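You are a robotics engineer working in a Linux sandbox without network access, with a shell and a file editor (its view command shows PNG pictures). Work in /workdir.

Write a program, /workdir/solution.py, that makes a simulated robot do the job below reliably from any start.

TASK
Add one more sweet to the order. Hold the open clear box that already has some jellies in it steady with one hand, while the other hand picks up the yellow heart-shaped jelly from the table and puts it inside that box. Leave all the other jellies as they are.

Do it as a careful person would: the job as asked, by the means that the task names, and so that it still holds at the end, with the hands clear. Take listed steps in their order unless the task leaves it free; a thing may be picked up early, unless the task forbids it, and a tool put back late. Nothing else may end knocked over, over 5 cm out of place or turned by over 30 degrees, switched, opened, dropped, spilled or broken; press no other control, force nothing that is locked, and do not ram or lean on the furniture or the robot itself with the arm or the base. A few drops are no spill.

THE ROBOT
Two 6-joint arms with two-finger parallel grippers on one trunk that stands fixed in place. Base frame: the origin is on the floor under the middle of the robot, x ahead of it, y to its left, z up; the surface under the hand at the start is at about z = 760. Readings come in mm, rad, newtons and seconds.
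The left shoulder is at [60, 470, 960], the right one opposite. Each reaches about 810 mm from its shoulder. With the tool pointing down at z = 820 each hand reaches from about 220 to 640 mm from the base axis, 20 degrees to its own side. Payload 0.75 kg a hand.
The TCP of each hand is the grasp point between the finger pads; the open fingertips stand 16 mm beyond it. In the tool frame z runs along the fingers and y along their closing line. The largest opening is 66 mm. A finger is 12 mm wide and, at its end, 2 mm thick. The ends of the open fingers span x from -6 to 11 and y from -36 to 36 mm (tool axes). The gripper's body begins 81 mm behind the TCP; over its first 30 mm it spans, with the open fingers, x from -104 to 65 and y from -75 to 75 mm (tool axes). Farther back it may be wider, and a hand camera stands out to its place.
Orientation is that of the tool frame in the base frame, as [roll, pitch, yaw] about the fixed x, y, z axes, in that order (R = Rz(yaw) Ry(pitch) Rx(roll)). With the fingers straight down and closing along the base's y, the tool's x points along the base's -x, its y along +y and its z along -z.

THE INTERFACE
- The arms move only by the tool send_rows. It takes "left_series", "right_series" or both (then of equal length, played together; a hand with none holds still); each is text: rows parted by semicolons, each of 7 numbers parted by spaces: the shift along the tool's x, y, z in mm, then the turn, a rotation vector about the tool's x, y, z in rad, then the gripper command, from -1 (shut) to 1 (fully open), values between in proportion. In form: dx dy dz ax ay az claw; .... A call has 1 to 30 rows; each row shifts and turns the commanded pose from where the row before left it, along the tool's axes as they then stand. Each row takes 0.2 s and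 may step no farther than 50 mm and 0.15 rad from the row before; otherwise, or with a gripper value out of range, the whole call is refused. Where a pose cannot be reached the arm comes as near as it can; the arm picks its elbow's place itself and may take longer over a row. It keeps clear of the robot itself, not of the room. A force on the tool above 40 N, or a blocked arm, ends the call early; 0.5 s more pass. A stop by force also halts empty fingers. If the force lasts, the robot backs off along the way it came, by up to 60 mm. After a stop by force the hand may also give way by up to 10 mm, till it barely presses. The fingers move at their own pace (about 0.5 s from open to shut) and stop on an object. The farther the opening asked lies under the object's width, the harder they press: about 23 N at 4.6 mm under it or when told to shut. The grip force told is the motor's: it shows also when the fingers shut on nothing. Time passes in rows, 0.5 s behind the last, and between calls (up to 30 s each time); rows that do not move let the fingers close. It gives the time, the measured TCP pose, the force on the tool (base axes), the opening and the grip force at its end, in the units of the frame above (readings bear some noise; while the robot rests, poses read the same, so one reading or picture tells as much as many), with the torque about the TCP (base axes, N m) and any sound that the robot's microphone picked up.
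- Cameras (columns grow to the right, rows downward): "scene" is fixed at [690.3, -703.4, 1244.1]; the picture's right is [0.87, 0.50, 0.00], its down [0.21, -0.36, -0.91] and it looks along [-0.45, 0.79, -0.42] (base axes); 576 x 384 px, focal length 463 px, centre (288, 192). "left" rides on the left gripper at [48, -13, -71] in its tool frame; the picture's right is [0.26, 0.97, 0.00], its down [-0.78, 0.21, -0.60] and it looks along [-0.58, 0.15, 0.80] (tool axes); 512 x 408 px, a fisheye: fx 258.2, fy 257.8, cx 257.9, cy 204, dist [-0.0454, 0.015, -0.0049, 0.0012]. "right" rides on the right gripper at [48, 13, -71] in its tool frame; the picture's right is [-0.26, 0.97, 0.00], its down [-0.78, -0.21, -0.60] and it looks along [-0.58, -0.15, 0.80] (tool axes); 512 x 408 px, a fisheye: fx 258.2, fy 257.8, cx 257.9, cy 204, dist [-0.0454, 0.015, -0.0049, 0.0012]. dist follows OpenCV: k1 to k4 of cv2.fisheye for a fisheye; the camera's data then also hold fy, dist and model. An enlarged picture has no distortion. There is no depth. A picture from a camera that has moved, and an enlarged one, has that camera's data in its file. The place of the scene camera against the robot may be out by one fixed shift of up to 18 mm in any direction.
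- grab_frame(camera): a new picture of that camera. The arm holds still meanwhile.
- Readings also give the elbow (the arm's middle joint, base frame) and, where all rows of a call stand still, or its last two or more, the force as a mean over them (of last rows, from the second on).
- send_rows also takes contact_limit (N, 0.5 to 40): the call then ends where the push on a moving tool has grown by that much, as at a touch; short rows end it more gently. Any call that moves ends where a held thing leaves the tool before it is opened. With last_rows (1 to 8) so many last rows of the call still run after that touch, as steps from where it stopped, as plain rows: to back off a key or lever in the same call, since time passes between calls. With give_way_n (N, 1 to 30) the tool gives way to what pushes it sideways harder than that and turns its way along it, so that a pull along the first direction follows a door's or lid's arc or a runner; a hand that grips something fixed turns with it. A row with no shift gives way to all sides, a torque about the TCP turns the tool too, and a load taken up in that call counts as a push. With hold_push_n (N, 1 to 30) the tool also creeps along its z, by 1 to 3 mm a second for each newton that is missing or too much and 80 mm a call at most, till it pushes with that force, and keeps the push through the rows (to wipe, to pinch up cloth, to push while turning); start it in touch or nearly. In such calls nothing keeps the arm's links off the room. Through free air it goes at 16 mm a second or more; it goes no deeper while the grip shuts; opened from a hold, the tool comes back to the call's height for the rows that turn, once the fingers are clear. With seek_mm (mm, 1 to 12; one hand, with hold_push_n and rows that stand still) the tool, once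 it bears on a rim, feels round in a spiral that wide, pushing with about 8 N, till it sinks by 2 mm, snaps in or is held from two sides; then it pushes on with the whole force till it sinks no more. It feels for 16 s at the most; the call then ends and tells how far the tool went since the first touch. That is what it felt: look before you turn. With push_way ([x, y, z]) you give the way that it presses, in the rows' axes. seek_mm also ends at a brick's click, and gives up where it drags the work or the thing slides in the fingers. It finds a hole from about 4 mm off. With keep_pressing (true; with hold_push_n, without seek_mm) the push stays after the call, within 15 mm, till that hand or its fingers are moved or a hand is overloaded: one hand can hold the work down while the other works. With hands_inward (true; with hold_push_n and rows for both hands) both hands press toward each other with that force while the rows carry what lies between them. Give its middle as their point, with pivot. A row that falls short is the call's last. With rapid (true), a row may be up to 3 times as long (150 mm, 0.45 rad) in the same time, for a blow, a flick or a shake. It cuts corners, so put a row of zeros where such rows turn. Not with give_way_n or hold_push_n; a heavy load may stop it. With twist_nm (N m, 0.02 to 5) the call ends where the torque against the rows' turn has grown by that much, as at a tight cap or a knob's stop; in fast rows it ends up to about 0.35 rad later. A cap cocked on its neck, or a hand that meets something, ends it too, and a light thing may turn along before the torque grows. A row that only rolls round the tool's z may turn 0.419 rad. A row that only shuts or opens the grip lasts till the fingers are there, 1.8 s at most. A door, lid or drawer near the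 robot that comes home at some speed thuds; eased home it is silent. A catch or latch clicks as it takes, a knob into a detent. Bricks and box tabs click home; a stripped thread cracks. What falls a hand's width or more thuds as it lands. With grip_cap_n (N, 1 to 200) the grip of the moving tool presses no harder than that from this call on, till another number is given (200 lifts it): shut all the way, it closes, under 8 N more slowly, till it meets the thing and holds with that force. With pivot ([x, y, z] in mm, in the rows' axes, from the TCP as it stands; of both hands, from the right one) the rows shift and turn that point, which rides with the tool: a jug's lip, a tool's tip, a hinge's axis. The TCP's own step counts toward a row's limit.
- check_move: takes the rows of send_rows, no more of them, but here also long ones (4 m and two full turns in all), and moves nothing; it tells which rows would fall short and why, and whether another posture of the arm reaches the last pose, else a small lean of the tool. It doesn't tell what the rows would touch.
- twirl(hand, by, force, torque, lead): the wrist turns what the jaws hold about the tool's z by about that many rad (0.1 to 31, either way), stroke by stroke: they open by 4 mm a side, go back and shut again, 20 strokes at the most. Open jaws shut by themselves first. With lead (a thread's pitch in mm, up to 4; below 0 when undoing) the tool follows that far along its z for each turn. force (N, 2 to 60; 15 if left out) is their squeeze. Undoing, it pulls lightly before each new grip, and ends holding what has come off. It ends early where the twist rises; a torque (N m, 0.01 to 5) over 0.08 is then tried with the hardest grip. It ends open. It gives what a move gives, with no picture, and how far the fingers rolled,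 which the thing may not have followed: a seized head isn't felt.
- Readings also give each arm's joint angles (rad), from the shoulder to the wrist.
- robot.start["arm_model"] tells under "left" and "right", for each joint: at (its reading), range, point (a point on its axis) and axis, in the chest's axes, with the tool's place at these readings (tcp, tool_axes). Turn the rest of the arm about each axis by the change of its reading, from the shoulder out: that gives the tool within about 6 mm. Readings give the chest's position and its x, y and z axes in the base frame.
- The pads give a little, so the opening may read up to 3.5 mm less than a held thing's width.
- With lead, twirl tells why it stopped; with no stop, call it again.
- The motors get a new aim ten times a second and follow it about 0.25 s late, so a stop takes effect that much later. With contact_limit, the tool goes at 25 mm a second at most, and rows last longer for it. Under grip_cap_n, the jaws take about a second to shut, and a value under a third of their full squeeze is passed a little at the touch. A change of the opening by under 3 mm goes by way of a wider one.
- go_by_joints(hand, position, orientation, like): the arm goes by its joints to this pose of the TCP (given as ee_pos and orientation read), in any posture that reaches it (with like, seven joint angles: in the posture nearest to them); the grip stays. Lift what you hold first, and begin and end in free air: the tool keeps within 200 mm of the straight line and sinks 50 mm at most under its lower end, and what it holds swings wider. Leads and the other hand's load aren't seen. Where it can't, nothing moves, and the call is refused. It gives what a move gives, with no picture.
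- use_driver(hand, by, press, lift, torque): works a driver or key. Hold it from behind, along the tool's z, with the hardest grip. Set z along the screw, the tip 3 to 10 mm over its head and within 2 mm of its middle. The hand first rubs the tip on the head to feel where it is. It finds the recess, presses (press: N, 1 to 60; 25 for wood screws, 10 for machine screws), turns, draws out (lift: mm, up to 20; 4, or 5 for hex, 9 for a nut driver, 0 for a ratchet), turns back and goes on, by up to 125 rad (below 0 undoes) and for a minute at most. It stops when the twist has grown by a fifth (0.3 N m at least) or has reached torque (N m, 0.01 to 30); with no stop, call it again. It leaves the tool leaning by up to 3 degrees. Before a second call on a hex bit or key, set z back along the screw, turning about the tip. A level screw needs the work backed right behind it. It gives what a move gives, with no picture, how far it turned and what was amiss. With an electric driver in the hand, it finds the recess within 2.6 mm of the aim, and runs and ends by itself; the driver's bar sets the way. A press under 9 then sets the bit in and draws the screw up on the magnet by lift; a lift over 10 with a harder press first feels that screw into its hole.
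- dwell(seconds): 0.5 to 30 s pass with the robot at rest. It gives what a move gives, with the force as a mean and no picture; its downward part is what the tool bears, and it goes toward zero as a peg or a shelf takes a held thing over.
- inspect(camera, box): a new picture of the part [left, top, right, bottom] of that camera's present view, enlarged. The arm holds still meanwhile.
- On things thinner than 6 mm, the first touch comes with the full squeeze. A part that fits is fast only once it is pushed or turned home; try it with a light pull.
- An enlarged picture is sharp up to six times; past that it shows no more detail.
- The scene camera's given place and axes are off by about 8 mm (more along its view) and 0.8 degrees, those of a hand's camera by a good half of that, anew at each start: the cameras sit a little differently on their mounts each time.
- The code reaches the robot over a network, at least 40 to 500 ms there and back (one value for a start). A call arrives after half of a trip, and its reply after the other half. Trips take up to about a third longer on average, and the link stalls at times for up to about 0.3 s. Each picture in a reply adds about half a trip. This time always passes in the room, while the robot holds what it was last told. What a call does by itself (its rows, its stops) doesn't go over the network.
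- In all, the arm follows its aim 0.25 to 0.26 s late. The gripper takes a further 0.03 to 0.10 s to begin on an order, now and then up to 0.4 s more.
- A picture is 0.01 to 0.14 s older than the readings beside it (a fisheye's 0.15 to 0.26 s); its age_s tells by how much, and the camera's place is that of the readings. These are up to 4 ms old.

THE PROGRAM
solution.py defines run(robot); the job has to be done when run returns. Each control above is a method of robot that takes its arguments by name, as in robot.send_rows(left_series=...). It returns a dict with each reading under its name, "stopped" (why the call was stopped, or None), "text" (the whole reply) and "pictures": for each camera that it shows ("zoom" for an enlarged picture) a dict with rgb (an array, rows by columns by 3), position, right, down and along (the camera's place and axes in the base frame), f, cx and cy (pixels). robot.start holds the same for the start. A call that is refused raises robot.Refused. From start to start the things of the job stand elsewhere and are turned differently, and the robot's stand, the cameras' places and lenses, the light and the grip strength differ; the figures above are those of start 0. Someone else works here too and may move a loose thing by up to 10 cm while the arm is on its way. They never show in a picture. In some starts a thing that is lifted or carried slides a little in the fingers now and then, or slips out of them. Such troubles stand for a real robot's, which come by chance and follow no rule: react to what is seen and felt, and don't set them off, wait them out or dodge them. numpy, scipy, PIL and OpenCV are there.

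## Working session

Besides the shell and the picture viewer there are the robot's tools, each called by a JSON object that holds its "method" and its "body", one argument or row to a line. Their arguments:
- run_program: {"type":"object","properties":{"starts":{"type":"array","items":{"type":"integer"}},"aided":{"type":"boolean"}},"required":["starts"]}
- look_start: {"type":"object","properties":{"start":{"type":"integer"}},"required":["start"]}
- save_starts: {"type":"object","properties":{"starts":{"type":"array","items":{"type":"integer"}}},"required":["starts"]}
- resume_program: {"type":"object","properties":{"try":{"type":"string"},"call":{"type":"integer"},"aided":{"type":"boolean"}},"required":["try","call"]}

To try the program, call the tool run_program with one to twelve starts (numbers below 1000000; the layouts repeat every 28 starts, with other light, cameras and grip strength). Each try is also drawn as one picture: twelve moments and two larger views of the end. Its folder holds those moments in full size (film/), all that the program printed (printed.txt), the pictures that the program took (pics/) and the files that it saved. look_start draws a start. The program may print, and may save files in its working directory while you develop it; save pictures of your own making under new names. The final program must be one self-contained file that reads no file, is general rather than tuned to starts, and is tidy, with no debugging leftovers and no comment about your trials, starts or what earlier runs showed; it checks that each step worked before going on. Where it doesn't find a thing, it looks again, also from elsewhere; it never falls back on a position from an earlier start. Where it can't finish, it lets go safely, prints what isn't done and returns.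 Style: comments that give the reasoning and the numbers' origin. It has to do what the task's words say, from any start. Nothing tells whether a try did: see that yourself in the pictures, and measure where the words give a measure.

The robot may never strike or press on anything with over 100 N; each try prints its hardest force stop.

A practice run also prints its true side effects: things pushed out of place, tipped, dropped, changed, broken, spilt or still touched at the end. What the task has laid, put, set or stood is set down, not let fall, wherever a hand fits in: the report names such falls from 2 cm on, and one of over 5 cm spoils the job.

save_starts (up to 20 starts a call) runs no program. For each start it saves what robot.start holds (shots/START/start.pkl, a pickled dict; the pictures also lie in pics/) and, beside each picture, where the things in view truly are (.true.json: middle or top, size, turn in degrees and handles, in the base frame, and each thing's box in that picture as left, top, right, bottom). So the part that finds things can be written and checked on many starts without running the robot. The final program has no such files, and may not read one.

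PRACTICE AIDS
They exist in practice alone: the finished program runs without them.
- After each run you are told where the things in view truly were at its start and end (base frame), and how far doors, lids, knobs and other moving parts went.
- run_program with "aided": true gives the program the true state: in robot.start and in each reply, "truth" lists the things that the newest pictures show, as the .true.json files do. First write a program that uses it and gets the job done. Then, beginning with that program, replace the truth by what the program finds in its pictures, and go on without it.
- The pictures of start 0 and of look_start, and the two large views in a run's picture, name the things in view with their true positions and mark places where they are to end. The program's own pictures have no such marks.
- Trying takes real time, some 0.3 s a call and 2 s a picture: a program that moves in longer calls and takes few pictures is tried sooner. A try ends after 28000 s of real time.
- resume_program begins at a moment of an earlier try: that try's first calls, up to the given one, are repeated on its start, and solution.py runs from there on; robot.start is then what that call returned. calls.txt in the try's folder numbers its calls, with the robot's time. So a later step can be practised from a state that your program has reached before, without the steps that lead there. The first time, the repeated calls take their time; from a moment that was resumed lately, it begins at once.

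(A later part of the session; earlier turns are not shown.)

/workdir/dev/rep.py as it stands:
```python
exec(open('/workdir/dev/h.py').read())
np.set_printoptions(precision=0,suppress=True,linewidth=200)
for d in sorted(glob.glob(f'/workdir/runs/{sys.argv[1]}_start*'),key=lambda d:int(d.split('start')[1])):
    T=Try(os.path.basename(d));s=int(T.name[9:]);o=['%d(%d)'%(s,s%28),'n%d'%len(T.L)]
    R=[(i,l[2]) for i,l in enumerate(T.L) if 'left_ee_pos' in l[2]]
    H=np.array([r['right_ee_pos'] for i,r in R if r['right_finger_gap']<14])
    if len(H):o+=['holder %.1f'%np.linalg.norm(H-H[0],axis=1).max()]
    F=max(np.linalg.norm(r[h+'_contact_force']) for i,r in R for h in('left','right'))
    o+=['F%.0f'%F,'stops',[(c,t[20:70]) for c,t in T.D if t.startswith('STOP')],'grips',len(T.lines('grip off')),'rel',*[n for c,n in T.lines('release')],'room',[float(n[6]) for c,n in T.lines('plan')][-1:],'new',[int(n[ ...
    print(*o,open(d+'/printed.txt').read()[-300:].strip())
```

{"method": "run_program", "body": {
  "starts": [41,42,43,44,45,46,47,48],
  "aided": true
}}

```text
start 41: the program ran to its end; ended at 259 s after 115 calls; force stops 0; side effects: none; picture: runs/019_start41/film.png
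truly, at the start (base frame, mm): order box middle [430.0, -97.0, 808.0], turned 55.0 degrees; heart jelly middle [422.0, 189.0, 769.0]; flower jelly middle [367.0, -116.0, 793.0]; swirl jelly middle [367.0, -116.0, 774.0]; shell jelly middle [451.0, -116.0, 794.0]; daisy jelly middle [435.0, -46.0, 792.0]; flower jelly middle [406.0, -86.0, 772.0]; star jelly middle [413.0, -146.0, 773.0]; heart jelly middle [435.0, -46.0, 772.0]; rose jelly middle [453.0, -117.0, 773.0]; ring jelly middle [457.0, -180.0, 774.0]; dahlia jelly middle [483.0, -74.0, 773.0]; barcode sticker middle [540.0, -145.0, 806.0], turned 62.0 degrees; daisy jelly middle [497.0, -148.0, 772.0]; flower jelly middle [527.0, 79.0, 794.0]; flower jelly middle [528.0, -105.0, 772.0]
truly, at the end (base frame, mm): order box middle [431.0, -96.0, 808.0], turned 54.0 degrees; heart jelly middle [383.0, -36.0, 772.0]; flower jelly middle [368.0, -114.0, 793.0]; star jelly middle [414.0, -145.0, 773.0]; swirl jelly middle [368.0, -115.0, 774.0]; dessert fork middle [425.0, -305.0, 764.0], turned 76.0 degrees; shell jelly middle [452.0, -115.0, 794.0]; ring jelly middle [458.0, -179.0, 774.0]; flower jelly middle [408.0, -85.0, 772.0]; rose jelly middle [454.0, -116.0, 773.0]; barcode sticker middle [541.0, -144.0, 806.0], turned 61.0 degrees; daisy jelly middle [498.0, -147.0, 772.0]; daisy jelly middle [436.0, -45.0, 792.0]; heart jelly middle [436.0, -45.0, 772.0]; crumpled tissue middle [508.0, -372.0, 772.0]; dahlia jelly middle [485.0, -73.0, 773.0]

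start 42: the program ran to its end; ended at 192 s after 83 calls; force stops 0; side effects: none; picture: runs/019_start42/film.png
truly, at the start (base frame, mm): order box middle [430.0, -47.0, 808.0], turned 55.0 degrees; heart jelly middle [327.0, 170.0, 769.0]; flower jelly middle [367.0, -66.0, 793.0]; shell jelly middle [451.0, -66.0, 794.0]; swirl jelly middle [367.0, -66.0, 774.0]; star jelly middle [413.0, -96.0, 773.0]; flower jelly middle [406.0, -36.0, 772.0]; daisy jelly middle [435.0, 4.0, 792.0]; ring jelly middle [457.0, -130.0, 774.0]; rose jelly middle [453.0, -67.0, 773.0]; heart jelly middle [435.0, 4.0, 772.0]; barcode sticker middle [540.0, -95.0, 806.0], turned 62.0 degrees; daisy jelly middle [497.0, -98.0, 772.0]; dahlia jelly middle [483.0, -24.0, 773.0]; dessert fork middle [425.0, -255.0, 764.0], turned 76.0 degrees; flower jelly middle [528.0, -55.0, 772.0]
truly, at the end (base frame, mm): order box middle [429.0, -49.0, 808.0], turned 54.0 degrees; heart jelly middle [382.0, 17.0, 772.0]; dessert fork middle [425.0, -255.0, 764.0], turned 76.0 degrees; flower jelly middle [366.0, -67.0, 793.0]; star jelly middle [412.0, -98.0, 773.0]; ring jelly middle [456.0, -132.0, 774.0]; shell jelly middle [450.0, -67.0, 794.0]; swirl jelly middle [366.0, -68.0, 774.0]; crumpled tissue middle [508.0, -322.0, 772.0]; rose jelly middle [452.0, -68.0, 773.0]; barcode sticker middle [539.0, -97.0, 806.0], turned 61.0 degrees; flower jelly middle [527.0, 129.0, 794.0]; daisy jelly middle [496.0, -100.0, 772.0]; flower jelly middle [406.0, -37.0, 772.0]; ring jelly middle [527.0, 128.0, 774.0]; order box lid middle [619.0, 124.0, 870.0], turned 118.0 degrees

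start 43: the program ran to its end; ended at 174 s after 85 calls; force stops 0; side effects: side heart was dropped, not set down; heart jelly was let fall 15 cm into its place; picture: runs/019_start43/film.png
truly, at the start (base frame, mm): order box middle [430.0, -147.0, 808.0], turned 55.0 degrees; heart jelly middle [378.0, 133.0, 769.0]; flower jelly middle [367.0, -166.0, 793.0]; swirl jelly middle [367.0, -166.0, 774.0]; shell jelly middle [451.0, -166.0, 794.0]; daisy jelly middle [435.0, -96.0, 792.0]; flower jelly middle [406.0, -136.0, 772.0]; star jelly middle [413.0, -196.0, 773.0]; heart jelly middle [435.0, -96.0, 772.0]; rose jelly middle [453.0, -167.0, 773.0]; ring jelly middle [457.0, -230.0, 774.0]; dahlia jelly middle [483.0, -124.0, 773.0]; barcode sticker middle [540.0, -195.0, 806.0], turned 62.0 degrees; daisy jelly middle [497.0, -198.0, 772.0]; flower jelly middle [527.0, 29.0, 794.0]; flower jelly middle [528.0, -155.0, 772.0]
truly, at the end (base frame, mm): order box middle [431.0, -146.0, 808.0], turned 55.0 degrees; heart jelly middle [381.0, 40.0, 775.0]; flower jelly middle [368.0, -164.0, 793.0]; swirl jelly middle [368.0, -165.0, 774.0]; shell jelly middle [453.0, -164.0, 794.0]; star jelly middle [415.0, -194.0, 773.0]; ring jelly middle [458.0, -229.0, 774.0]; flower jelly middle [408.0, -134.0, 772.0]; rose jelly middle [454.0, -165.0, 773.0]; daisy jelly middle [436.0, -94.0, 792.0]; barcode sticker middle [542.0, -193.0, 806.0], turned 62.0 degrees; dessert fork middle [425.0, -355.0, 764.0], turned 76.0 degrees; daisy jelly middle [499.0, -197.0, 772.0]; heart jelly middle [436.0, -94.0, 772.0]; dahlia jelly middle [485.0, -122.0, 773.0]; flower jelly middle [529.0, -153.0, 772.0]
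Not done: the heart is not in the box, because the yellow heart wasn't found on the table.

start 44: the program ran to its end; ended at 201 s after 83 calls; force stops 0; side effects: none; picture: runs/019_start44/film.png
truly, at the start (base frame, mm): order box middle [430.0, -147.0, 808.0], turned 55.0 degrees; heart jelly middle [310.0, 199.0, 769.0]; flower jelly middle [367.0, -166.0, 793.0]; swirl jelly middle [367.0, -166.0, 774.0]; shell jelly middle [451.0, -166.0, 794.0]; daisy jelly middle [435.0, -96.0, 792.0]; flower jelly middle [406.0, -136.0, 772.0]; star jelly middle [413.0, -196.0, 773.0]; heart jelly middle [435.0, -96.0, 772.0]; rose jelly middle [453.0, -167.0, 773.0]; ring jelly middle [457.0, -230.0, 774.0]; dahlia jelly middle [483.0, -124.0, 773.0]; daisy jelly middle [497.0, -198.0, 772.0]; barcode sticker middle [540.0, -195.0, 806.0], turned 62.0 degrees; flower jelly middle [528.0, -155.0, 772.0]; dessert fork middle [425.0, -355.0, 764.0], turned 76.0 degrees
truly, at the end (base frame, mm): order box middle [431.0, -146.0, 808.0], turned 55.0 degrees; heart jelly middle [384.0, -106.0, 772.0]; flower jelly middle [368.0, -164.0, 793.0]; swirl jelly middle [369.0, -165.0, 774.0]; star jelly middle [415.0, -194.0, 773.0]; shell jelly middle [453.0, -165.0, 794.0]; ring jelly middle [459.0, -229.0, 774.0]; flower jelly middle [408.0, -134.0, 772.0]; rose jelly middle [455.0, -166.0, 773.0]; daisy jelly middle [437.0, -94.0, 792.0]; dessert fork middle [425.0, -355.0, 764.0], turned 76.0 degrees; barcode sticker middle [542.0, -193.0, 806.0], turned 62.0 degrees; daisy jelly middle [499.0, -197.0, 772.0]; heart jelly middle [437.0, -95.0, 772.0]; dahlia jelly middle [485.0, -122.0, 773.0]; flower jelly middle [530.0, -153.0,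 772.0]

start 45: the program ran to its end; ended at 181 s after 86 calls; force stops 0; side effects: side heart was dropped, not set down; heart jelly was let fall 14 cm into its place; picture: runs/019_start45/film.png
truly, at the start (base frame, mm): order box middle [430.0, -97.0, 808.0], turned 55.0 degrees; heart jelly middle [414.0, 118.0, 769.0]; flower jelly middle [367.0, -116.0, 793.0]; shell jelly middle [451.0, -116.0, 794.0]; star jelly middle [413.0, -146.0, 773.0]; swirl jelly middle [367.0, -116.0, 774.0]; ring jelly middle [457.0, -180.0, 774.0]; dessert fork middle [425.0, -305.0, 764.0], turned 76.0 degrees; rose jelly middle [453.0, -117.0, 773.0]; flower jelly middle [406.0, -86.0, 772.0]; barcode sticker middle [540.0, -145.0, 806.0], turned 62.0 degrees; daisy jelly middle [435.0, -46.0, 792.0]; daisy jelly middle [497.0, -148.0, 772.0]; heart jelly middle [435.0, -46.0, 772.0]; dahlia jelly middle [483.0, -74.0, 773.0]; flower jelly middle [528.0, -105.0, 772.0]
truly, at the end (base frame, mm): order box middle [432.0, -95.0, 808.0], turned 55.0 degrees; heart jelly middle [429.0, -16.0, 778.0]; flower jelly middle [369.0, -114.0, 793.0]; star jelly middle [415.0, -144.0, 773.0]; swirl jelly middle [369.0, -114.0, 774.0]; shell jelly middle [453.0, -114.0, 794.0]; dessert fork middle [425.0, -305.0, 764.0], turned 76.0 degrees; ring jelly middle [459.0, -178.0, 774.0]; flower jelly middle [408.0, -84.0, 772.0]; rose jelly middle [455.0, -115.0, 773.0]; daisy jelly middle [438.0, -48.0, 792.0]; daisy jelly middle [499.0, -146.0, 772.0]; barcode sticker middle [542.0, -143.0, 806.0], turned 62.0 degrees; heart jelly middle [438.0, -47.0, 772.0]; flower jelly middle [527.0, 79.0, 794.0]; dahlia jelly middle [485.0, -72.0, 773.0]
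Not done: the heart is not in the box, because the yellow heart wasn't found on the table.

start 46: the program ran to its end; ended at 203 s after 82 calls; force stops 0; side effects: none; picture: runs/019_start46/film.png
truly, at the start (base frame, mm): order box middle [430.0, -47.0, 808.0], turned 55.0 degrees; heart jelly middle [425.0, 149.0, 769.0]; flower jelly middle [367.0, -66.0, 793.0]; swirl jelly middle [367.0, -66.0, 774.0]; shell jelly middle [451.0, -66.0, 794.0]; star jelly middle [413.0, -96.0, 773.0]; daisy jelly middle [435.0, 4.0, 792.0]; flower jelly middle [406.0, -36.0, 772.0]; flower jelly middle [527.0, 129.0, 794.0]; ring jelly middle [457.0, -130.0, 774.0]; rose jelly middle [453.0, -67.0, 773.0]; heart jelly middle [435.0, 4.0, 772.0]; order box lid middle [619.0, 125.0, 870.0], turned 118.0 degrees; ring jelly middle [527.0, 128.0, 774.0]; shell jelly middle [545.0, 76.0, 794.0]; box lid middle [621.0, 119.0, 858.0], turned 116.0 degrees
truly, at the end (base frame, mm): order box middle [430.0, -48.0, 808.0], turned 55.0 degrees; heart jelly middle [380.0, 19.0, 772.0]; dessert fork middle [425.0, -255.0, 764.0], turned 76.0 degrees; flower jelly middle [367.0, -67.0, 793.0]; star jelly middle [414.0, -97.0, 773.0]; ring jelly middle [457.0, -131.0, 774.0]; swirl jelly middle [368.0, -67.0, 774.0]; shell jelly middle [452.0, -66.0, 794.0]; flower jelly middle [527.0, 129.0, 794.0]; rose jelly middle [454.0, -67.0, 773.0]; crumpled tissue middle [509.0, -322.0, 772.0]; flower jelly middle [407.0, -37.0, 772.0]; barcode sticker middle [541.0, -95.0, 806.0], turned 62.0 degrees; daisy jelly middle [498.0, -98.0, 772.0]; ring jelly middle [527.0, 128.0, 774.0]; daisy jelly middle [435.0, 4.0, 792.0]

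start 47: the program ran to its end; ended at 137 s after 48 calls; force stops 0; side effects: side heart was dropped, not set down; heart jelly was let fall 13 cm into its place; picture: runs/019_start47/film.png
truly, at the start (base frame, mm): order box middle [430.0, -47.0, 808.0], turned 55.0 degrees; heart jelly middle [315.0, 195.0, 769.0]; flower jelly middle [367.0, -66.0, 793.0]; shell jelly middle [451.0, -66.0, 794.0]; swirl jelly middle [367.0, -66.0, 774.0]; star jelly middle [413.0, -96.0, 773.0]; daisy jelly middle [435.0, 4.0, 792.0]; flower jelly middle [406.0, -36.0, 772.0]; rose jelly middle [453.0, -67.0, 773.0]; ring jelly middle [457.0, -130.0, 774.0]; heart jelly middle [435.0, 4.0, 772.0]; barcode sticker middle [540.0, -95.0, 806.0], turned 62.0 degrees; dahlia jelly middle [483.0, -24.0, 773.0]; daisy jelly middle [497.0, -98.0, 772.0]; flower jelly middle [528.0, -55.0, 772.0]; dessert fork middle [425.0, -255.0, 764.0], turned 76.0 degrees
truly, at the end (base frame, mm): order box middle [431.0, -46.0, 808.0], turned 55.0 degrees; heart jelly middle [339.0, 166.0, 769.0]; dessert fork middle [425.0, -255.0, 764.0], turned 76.0 degrees; flower jelly middle [368.0, -65.0, 793.0]; star jelly middle [414.0, -95.0, 773.0]; ring jelly middle [458.0, -129.0, 774.0]; swirl jelly middle [368.0, -65.0, 774.0]; shell jelly middle [452.0, -65.0, 794.0]; crumpled tissue middle [508.0, -322.0, 772.0]; flower jelly middle [527.0, 129.0, 794.0]; rose jelly middle [454.0, -66.0, 773.0]; barcode sticker middle [541.0, -93.0, 806.0], turned 62.0 degrees; daisy jelly middle [498.0, -97.0, 772.0]; flower jelly middle [407.0, -35.0, 772.0]; ring jelly middle [527.0, 128.0, 774.0]; daisy jelly middle [435.0, 6.0, 792.0]

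start 48: the program ran to its end; ended at 129 s after 48 calls; force stops 0; side effects: side heart was dropped, not set down; heart jelly was let fall 12 cm into its place; picture: runs/019_start48/film.png
truly, at the start (base frame, mm): order box middle [430.0, -47.0, 808.0], turned 55.0 degrees; heart jelly middle [353.0, 167.0, 769.0]; flower jelly middle [367.0, -66.0, 793.0]; swirl jelly middle [367.0, -66.0, 774.0]; star jelly middle [413.0, -96.0, 773.0]; shell jelly middle [451.0, -66.0, 794.0]; ring jelly middle [457.0, -130.0, 774.0]; flower jelly middle [406.0, -36.0, 772.0]; rose jelly middle [453.0, -67.0, 773.0]; daisy jelly middle [435.0, 4.0, 792.0]; dessert fork middle [425.0, -255.0, 764.0], turned 76.0 degrees; barcode sticker middle [540.0, -95.0, 806.0], turned 62.0 degrees; daisy jelly middle [497.0, -98.0, 772.0]; heart jelly middle [435.0, 4.0, 772.0]; flower jelly middle [527.0, 129.0, 794.0]; dahlia jelly middle [483.0, -24.0, 773.0]
truly, at the end (base frame, mm): order box middle [430.0, -47.0, 808.0], turned 55.0 degrees; heart jelly middle [419.0, 33.0, 772.0]; dessert fork middle [425.0, -255.0, 764.0], turned 76.0 degrees; flower jelly middle [367.0, -65.0, 793.0]; ring jelly middle [457.0, -130.0, 774.0]; star jelly middle [413.0, -96.0, 773.0]; shell jelly middle [451.0, -65.0, 794.0]; swirl jelly middle [367.0, -66.0, 774.0]; flower jelly middle [527.0, 129.0, 794.0]; crumpled tissue middle [508.0, -322.0, 772.0]; rose jelly middle [453.0, -67.0, 773.0]; barcode sticker middle [540.0, -95.0, 806.0], turned 62.0 degrees; daisy jelly middle [498.0, -98.0, 772.0]; flower jelly middle [407.0, -35.0, 772.0]; ring jelly middle [527.0, 128.0, 774.0]; order box lid middle [619.0, 124.0, 870.0], turned 118.0 degrees
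```

```bash
cd /workdir && python dev/rep.py 019
```

```text
41(13) n116 holder 0.8 F36 stops [(47, '........ 0.61 [396.7  58.2 926.4] 0.0')] grips 2 rel [24. 72. 21.] room [3.92] new [0, 2004] 
42(14) n84 holder 1.4 F34 stops [(39, '........ 0.5 [352.6  94.5 925.2] 0.0')] grips 2 rel [23. 75. 20.] room [5.3] new [0, 2224] 
43(15) n86 holder 1.8 F30 stops [(39, '........ 0.77 [359.9 -32.9 932.3] 0.0')] grips 1 rel room [0.95] new [0] Not done: the heart is not in the box, because the yellow heart wasn't found on the table.
44(16) n84 holder 1.2 F33 stops [(39, '........ 0.45 [340.5  83.6 925.8] 0.0')] grips 2 rel [ 8. 64. 26.] room [1.34] new [0, 1780] 
45(17) n87 holder 2.3 F31 stops [(40, '........ 0.72 [383.8  -0.9 931.3] 0.0')] grips 1 rel room [1.45] new [0] Not done: the heart is not in the box, because the yellow heart wasn't found on the table.
46(18) n83 holder 2.1 F36 stops [(37, '........ 0.43 [423.9 153.1 924.6] 0.0')] grips 2 rel [24. 76. 15.] room [3.51] new [0, 2544] 
47(19) n49 holder 0.7 F33 stops [(38, '........ 0.34 [344.1 141.8 922.8] 0.0')] grips 1 rel room [4.5] new [1772] 
48(20) n49 holder 1.5 F32 stops [(39, '........ 0.76 [373.6  56.2 930.1] 0.0')] grips 1 rel room [4.8] new [792] 
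```

```bash
cd /workdir && ls && wc -l src/*.py && cat src/a_head.py src/b_vision.py
```

```text
dev
pics
runs
shots
solution.py
src
src_v1
start0
viz
   94 src/a_head.py
  271 src/b_vision.py
  162 src/c_arm.py
  108 src/d_plan.py
  301 src/e_job.py
  936 total
"""Put the yellow heart jelly into the open order box while the other hand holds the box.

The right hand pinches a long wall of the box; the left hand takes the heart from the table
and sets it down on a free patch of the box's floor. The pose readings are off by degrees, so
each hand steers by its own camera: outlines of known size are fitted to the pictures, which
gives the place of a thing against that hand's fingertips. Units are mm, rad and N.
"""
import cv2
import numpy as np
from scipy import ndimage
from scipy.interpolate import CubicSpline
from scipy.optimize import least_squares
from scipy.spatial.transform import Rotation

TABLE = 760.0  # height of the table top, from the robot's description
UP = np.array([0.0, 0.0, 1.0])

# Shapes of the things, measured in calibrated pictures. A thing's place is (x, y, z, yaw) of
# the middle of its foot; the box's own x runs across it and its y along it.
RIM_OUTER = (92.0, 123.0, 32.5)  # half width, half length, corner radius
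RIM_INNER = (87.0, 118.0, 35.0)
BOX_FOOT = (79.0, 110.0, 22.0)
RIM_TOP, RIM_SKIRT, FLOOR_TOP = 95.0, 86.0, 3.0  # heights over the table
HEART_RADIUS = CubicSpline(  # against the angle from the heart's point
    np.radians([0, 7, 15, 30, 50, 70, 90, 110, 130, 150, 165, 180]),
    [22.6, 21.3, 18.8, 16.8, 16.6, 18.1, 20.8, 22.5, 22.1, 19.9, 17.3, 15.2], bc_type="clamped")
FINGER = np.array([  # sections in tool axes: z, least and most x, least and most y from the pad
    [-72, -18, 20, 8, 31], [-54, -29, 28, 6, 31], [-42, -25, 27, 5, 31], [-30, -20, 17, 4, 28],
    [16, -3, 8, 0, 2]])


class Unfinished(Exception):
    """A step failed for good; the text says which."""


# ---------------------------------------------------------------- geometry

def turn(rotvec):
    return Rotation.from_rotvec(rotvec).as_matrix()


def unit(vectors):
    return vectors / (np.linalg.norm(vectors, axis=-1, keepdims=True) + 1e-9)


def wrap(angle):
    return (angle + np.pi) % (2 * np.pi) - np.pi


def to_base(place, points):
    return np.asarray(points, float) @ turn(place[3] * UP).T + place[:3]


def to_local(place, points):
    return (points - place[:3]) @ turn(place[3] * UP)


def lattice(half_x, half_y, step, z):
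    """Points of a level grid round the origin, indexed [y, x] like a picture."""
    x, y = np.meshgrid(np.arange(-half_x, half_x + 0.1, step), np.arange(-half_y, half_y + 0.1, step))
    return np.stack([x, y, np.full_like(x, z)], -1)


def box_ring(shape, z):
    """Points round a rounded rectangle, anticlockwise and about 6 mm apart."""
    half_x, half_y, radius = shape
    arc = (np.arange(8) + 0.5) * np.pi / 16
    quarter = np.r_[half_x + 1j * (half_y - radius) * (np.arange(14) + 0.5) / 14,
                    half_x - radius + 1j * (half_y - radius) + radius * np.exp(1j * arc),
                    (half_x - radius) * (np.arange(9, 0, -1) - 0.5) / 9 + 1j * half_y]
    half = np.r_[quarter, -quarter[::-1].conj()]
    loop = np.r_[half, -half]
    return np.c_[loop.real, loop.imag, np.full(len(loop), z)]


def heart_ring(z, inset):
    angle = np.radians(np.arange(-178, 180, 4))
    radius = HEART_RADIUS(abs(angle)) - inset
    return np.c_[radius * np.cos(angle), radius * np.sin(angle), np.full(len(angle), z)]


# From above, a thing's silhouette is the outer envelope of a few level rings.
BOX_RINGS = np.array([box_ring(RIM_OUTER, RIM_TOP - 0.5), box_ring(RIM_OUTER, RIM_SKIRT),
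                      box_ring(BOX_FOOT, 1.0)])
HEART_RINGS = np.array([heart_ring(1.0, 0.0), heart_ring(15.3, 1.25), heart_ring(19.9, 2.55)])


def finger_points(gap, side):
    """Points along the four long edges of one wedge-shaped finger, in tool axes."""
    z = np.linspace(16, -72, 17)
    rear, front, pad, back = (np.interp(z, FINGER[:, 0], column) for column in FINGER.T[1:])
    return np.stack([np.c_[x, side * (gap / 2 + y), z] for x in (rear, front) for y in (pad, back)], 1)


# ---------------------------------------------------------------- pictures

def blur(image, sigma):
    return cv2.GaussianBlur(image.astype(np.float32), (0, 0), sigma)


def disc(radius):
    return cv2.getStructuringElement(cv2.MORPH_ELLIPSE, (2 * radius + 1, 2 * radius + 1))


class View:
    """A picture of a hand's camera, placed by that arm's corrected readings."""

    def __init__(self, picture, arm):
        self.lens = picture
        self.rgb = blur(np.asarray(picture["rgb"]), 0.8)  # takes out the grain
        axes = np.array([picture["right"], picture["down"], picture["along"]], float).T
        self.axes = Rotation.from_matrix(axes).as_matrix()
        self.origin = picture["position"] + arm.read_axes @ arm.mount
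        self.wrist, self.tilt = arm.wrist, arm.tilt
        # Neither the fingers nor the black corners outside a fisheye's circle show the room.
        hidden = np.zeros(self.rgb.shape[:2], np.uint8)
        if "dist" in picture:
            row, column = np.indices(hidden.shape)
            hidden[np.hypot(column - picture["cx"], row - picture["cy"]) > picture["f"]] = 1
        for side in (-1, 1):
            points = finger_points(arm.gap, side) @ arm.read_axes.T + arm.read_tcp
            pixels = self.project(points, np.zeros(3)).astype(np.int32)
            for piece in np.hstack([pixels[:-1], pixels[1:]]):
                cv2.fillConvexPoly(hidden, cv2.convexHull(piece), 1)
        self.hidden = cv2.dilate(hidden, disc(4)) > 0

    def project(self, points, tilt=None):
        tilt = self.tilt if tilt is None else tilt
        ray = ((points - self.wrist) @ turn(tilt) + self.wrist - self.origin) @ self.axes
        lens, off = self.lens, np.hypot(ray[..., 0], ray[..., 1]) + 1e-9
        if "dist" in lens:
            angle = np.arctan2(off, ray[..., 2])
            scale = angle * np.polyval([*lens["dist"][::-1], 1], angle ** 2) / off
        else:
            scale = 1 / np.maximum(ray[..., 2], 0.2 * off)
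        focal = [lens["f"], lens.get("fy", lens["f"])]
        return ray[..., :2] * scale[..., None] * focal + [lens["cx"], lens["cy"]]

    def sample(self, image, pixels):
        """The image's values at a 2-D array of pixels; NaN where the room isn't seen."""
        image = image.astype(np.float32)
        image[self.hidden] = np.nan
        return cv2.remap(image, pixels.astype(np.float32), None, cv2.INTER_LINEAR,
                         borderValue=[np.nan] * 4)

    def silhouette(self, rings, place, tilt=None):
        """Pixels of a thing's outline, and the outward normals there."""
        pixels = self.project(to_base(place, rings), tilt)
        along = unit(np.roll(pixels[0], -1, 0) - np.roll(pixels[0], 1, 0))
        normals = np.c_[-along[:, 1], along[:, 0]]
        outermost = (pixels * normals).sum(2).argmax(0)
        return pixels[outermost, np.arange(len(normals))], normals


def snap(view, image, contrast, outline, guess, spread, windows, noise):
    """Fit an outline to the edges of an image, searching ever narrower windows (pixels).

    outline(x) gives pixels and normals. contrast(inside, outside) rates an edge; from 1 on it
    counts. spread is the uncertainty of the guess and noise that of an edge. Returns x, the
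    share of the outline that is in view, and the share of that which lies on an edge.
    """
    x = np.array(guess, float)
    for window in windows:
        pixels, normals = outline(x)
        steps = np.arange(-window - 1, window + 1.1, 0.25)
        profile = view.sample(image, pixels[:, None] + steps[:, None] * normals[:, None])
        strength = contrast(profile[:, :-8], profile[:, 8:])  # across two pixels
        seen = np.isfinite(strength[:, strength.shape[1] // 2])
        strength = np.nan_to_num(strength)
        found = seen & (strength.max(1) > 1)
        edges = pixels + steps[4:-4][strength.argmax(1), None] * normals

        def misses(y):
            return ((outline(y)[0] - edges) * normals).sum(1)[found] / noise

        def residuals(y):
            miss, soft = misses(y), max(0.5, window / noise / 4)  # stray edges: Cauchy loss
            return np.r_[np.sign(miss) * soft * np.sqrt(np.log1p((miss / soft) ** 2)),
                         (y - guess) / spread]

        x = least_squares(residuals, x, x_scale=spread, max_nfev=12).x
    return x, seen.mean(), (abs(misses(x)) < 0.5).sum() / max(seen.sum(), 1)


def gradient(image):
    """The slope of an image as complex numbers; none where it is unseen."""
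    down, right = np.gradient(image, axis=(0, 1))
    return np.nan_to_num(right + 1j * down)


def best_matches(top, grid, faint, ring, yaws, count, weight=1.0):
    """The places where a ring best follows the edges of a top view (rows, columns, channels).

    Squaring a complex slope makes it blind to the edge's sign. Edges well over the strength
    `faint` all count alike, so that a few harsh ones can't outvote a whole outline.
    """
    squares = (gradient(top) ** 2).sum(2)
    field = squares / (np.sqrt(abs(squares)) + faint) ** 2
    parts = [(part, blur(part(field), 1.2)) for part in (np.real, np.imag)]
    loop = (ring[:, 0] + 1j * ring[:, 1]) / (grid[0, 1, 0] - grid[0, 0, 0])
    normals = 1j * (np.roll(loop, -1) - np.roll(loop, 1))
    half = int(abs(loop).max()) + 1
    scores = []
    for spin in np.exp(1j * yaws):
        cells = np.round(loop * spin) + half * (1 + 1j)
        kernel = np.zeros((2 * half + 1, 2 * half + 1), complex)
        np.add.at(kernel, (cells.imag.astype(int), cells.real.astype(int)),
                  (normals / abs(normals) * spin) ** 2)
        scores.append(sum(cv2.filter2D(image, -1, part(kernel).copy(), borderType=cv2.BORDER_CONSTANT)
                          for part, image in parts))
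    scores = np.array(scores) * weight
    peaks = np.argwhere((scores == ndimage.maximum_filter(scores, (5, 9, 9), mode="wrap")) & (scores > 0))
    peaks = peaks[np.argsort(-scores[tuple(peaks.T)])[:count]]
    return [np.array([*grid[row, column, :2], TABLE, yaws[k]]) for k, row, column in peaks]


def calibrate_mount(arm, picture):
    """(shift, agreement): the camera's shift on its mount, from where it sees the dark fingertips."""
    view = View(picture, arm)
    view.hidden[:] = False
    # Outer edge, end and inner edge of a fingertip, with y counted from its pad.
    edges = np.array([[[7.5, 1.6, 16], [11.6, 10.4, -4]], [[-2.5, 0, 16], [7.5, 0, 16]],
                      [[-14.1, 3, -20], [-2.5, 0, 16]]]) + [0, arm.gap / 2, 0]
    edges = np.vstack([edges, edges[:, ::-1] * [1, -1, 1]])
    share = np.linspace(0.15, 0.85, 10)[:, None, None]
    points = edges[:, 0] + share * (edges[:, 1] - edges[:, 0])

    def outline(shift):
        pixels = view.project((points - shift) @ arm.read_axes.T + arm.read_tcp, np.zeros(3))
        along = unit(np.gradient(pixels, axis=0)).reshape(-1, 2)
        return pixels.reshape(-1, 2), np.c_[along[:, 1], -along[:, 0]]

    def contrast(inside, outside):
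        return (outside - inside) * (inside < 130) / 8

    guesses = np.vstack([np.zeros(3), 6 * np.eye(3), -6 * np.eye(3)])
    fits = [snap(view, view.rgb.max(2), contrast, outline, guess, np.full(3, 8.0),
                 (25, 15, 8, 4, 3), 2.0) for guess in guesses]
    shift, _, agreement = max(fits, key=lambda fit: fit[2])
    dbg('mount', arm.side, shift, agreement)
    return shift, agreement


# ---------------------------------------------------------------- the box

def fit_rim(view, guess, rough):
    """(place, tilt, agreement) from the box's rim, or None. The box stands level, so its rim
    also shows the tilt of the hand against its readings."""
    def outline(x):
        return view.silhouette(BOX_RINGS, x[:4], [x[4], x[5], 0])

    def contrast(inside, outside):  # the milky rim is bluer than the cloth round it
        return (inside - outside) * (inside > 100) / 12

    # A first fit allows the 6 degrees that readings may be off; later ones only their drift.
    spread = np.array([25, 25, 6, 0.15, 0.06, 0.06] if rough else [3, 3, 3, 0.02, 0.02, 0.02])
    windows = (16, 12, 8, 5, 3, 3) if rough else (20, 12, 6, 3, 3)
    x, seen, agreement = snap(view, view.rgb[..., 2], contrast, outline,
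                              np.r_[guess, view.tilt[:2]], spread, windows, 2.0)
    dbg('box', x[:3], np.degrees(x[3:]), seen, agreement)
    if agreement < 0.55 or seen < (0.5 if rough else 0.15):
        return None
    return x[:4], np.r_[x[4:], 0], agreement


FLOOR_STEP = 2
FLOOR_GRID = lattice(80, 110, FLOOR_STEP, 12.0)  # at half a jelly's height


def floor_picture(view, box, tilt=None):
    """The colours at the cells of FLOOR_GRID."""
    return view.sample(view.rgb, view.project(to_base(box, FLOOR_GRID), tilt))


def hue_slope(top):
    """How fast the colour changes, whatever the brightness."""
    shade = np.log(top + 20)
    return np.linalg.norm(gradient(shade - shade.mean(2, keepdims=True)), axis=2)


def patches(mask, radius):
    """What is left of a mask without the parts too thin for a disc of this radius."""
    return cv2.morphologyEx(mask.astype(np.uint8), cv2.MORPH_OPEN, disc(radius), borderValue=0) > 0


def bare_floor(top):
    """The free cells between the picker's end of the box and the first jellies. The floor is
    pale and smooth, where jellies are coloured, ribbed and over 24 mm wide."""
    shade = np.log(top + 20)
    marks = (np.linalg.norm(gradient(shade), axis=2) > 0.08) | (hue_slope(top) > 0.04)
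    marks |= np.ptp(shade, axis=2) > 0.4
    marks = ndimage.binary_fill_holes(cv2.morphologyEx(marks.astype(np.uint8), cv2.MORPH_CLOSE, disc(2)))
    free = np.isfinite(top[..., 0]) & ~patches(marks, 6)
    return np.minimum.accumulate(free[::-1])[::-1]


def find_box(view, expected=None):
    """Search a view for the open box; with an expected place, only near it and so turned."""
    grid = lattice(400, 500, 4, 0.0) + [*view.origin[:2], TABLE + RIM_TOP]
    yaws, allowed = np.radians(np.arange(0, 180, 5)), abs(grid[..., 1]) < 400  # between the arms
    if expected is not None:
        yaws = expected[3] + np.radians(np.arange(-20, 21, 5))
        allowed = np.linalg.norm(grid[..., :2] - expected[:2], axis=2) < 100
    top = view.sample(view.rgb, view.project(grid))
    fits = [fit_rim(view, guess, rough=True)
            for guess in best_matches(top[..., 2:], grid, 10, BOX_RINGS[0], yaws, 5, allowed)]
    for box, tilt, agreement in sorted(filter(None, fits), key=lambda fit: -fit[2]):
        # Jellies mottle some 0.4 of the open box's floor; a lid of one colour leaves under 0.25.
        floor = floor_picture(view, box, tilt)
        dbg('free', box[:3], (hue_slope(floor) > 0.025).sum() / np.isfinite(floor[..., 0]).sum())
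        if (hue_slope(floor) > 0.025).sum() > 0.28 * np.isfinite(floor[..., 0]).sum():
            return box, tilt, agreement
    return None


# ---------------------------------------------------------------- the heart

HEART_YAWS = np.radians(np.arange(0, 360, 15))


def heart_features(rgb):
    """Two channels that outline the heart. Its yellow top and its pale lower layers are alike
    in the first, and far from the green cloth; the shading tells it from yellow print."""
    red, green, blue = np.moveaxis(rgb + 10, -1, 0)
    return np.stack([np.log((red + 0.4 * blue) / green), 0.4 * np.log(red + green)], -1)


def yellow(rgb):
    red, green, blue = np.moveaxis(rgb, -1, 0)
    return (red > 0.93 * green) & (red < 1.35 * green) & (blue < 0.75 * green)


def heart_candidates(view, allowed):
    """Likely places of the heart in a wide view; allowed(points) says where to consider."""
    grid = lattice(300, 300, 2, 0.0) + [*view.origin[:2], TABLE + 12]
    top = view.sample(view.rgb, view.project(grid))
    weight = allowed(grid) * blur(top[..., 0] > 0.93 * top[..., 1], 4) * (1 + blur(yellow(top), 4))
    places = []
    for place in best_matches(heart_features(top), grid, 0.04, HEART_RINGS[0], HEART_YAWS, 40, weight):
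        if all(np.linalg.norm(place[:2] - other[:2]) > 30 for other in places):
            places.append(place)
    return places[:4]


def fit_heart(view, guess):
    """(place, yellow share) of a heart within 30 mm of the guess in a close view, or None."""
    grid = lattice(52, 52, 1, 12.0) + guess[:3]
    features = heart_features(view.rgb)
    per_mm = view.lens["f"] / np.linalg.norm(view.origin - guess[:3])
    top = view.sample(blur(features, per_mm / 3), view.project(grid))

    def contrast(inside, outside):
        return np.linalg.norm(inside - outside, axis=-1) / 0.035

    fits = []
    for start in best_matches(top, grid, 0.03, HEART_RINGS[0], HEART_YAWS, 4):
        start[2] = guess[2]
        fits.append(snap(view, features, contrast, lambda x: view.silhouette(HEART_RINGS, x), start,
                         np.array([5, 5, 3, 0.3]), per_mm * np.array([4, 3, 2, 2]), 1.3 * per_mm))
    place, seen, agreement = max(fits, key=lambda fit: fit[1] * fit[2], default=(guess, 0, 0))
    face = view.sample(view.rgb, view.project(lattice(10, 10, 1, 20.0) + place[:3]))
    dbg('heart', place[:3], np.degrees(place[3]), seen, agreement, yellow(face).mean(), np.array([100*f[2] for f in fits]))
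    return (place, yellow(face).mean()) if seen > 0.7 and agreement > 0.6 else None
```

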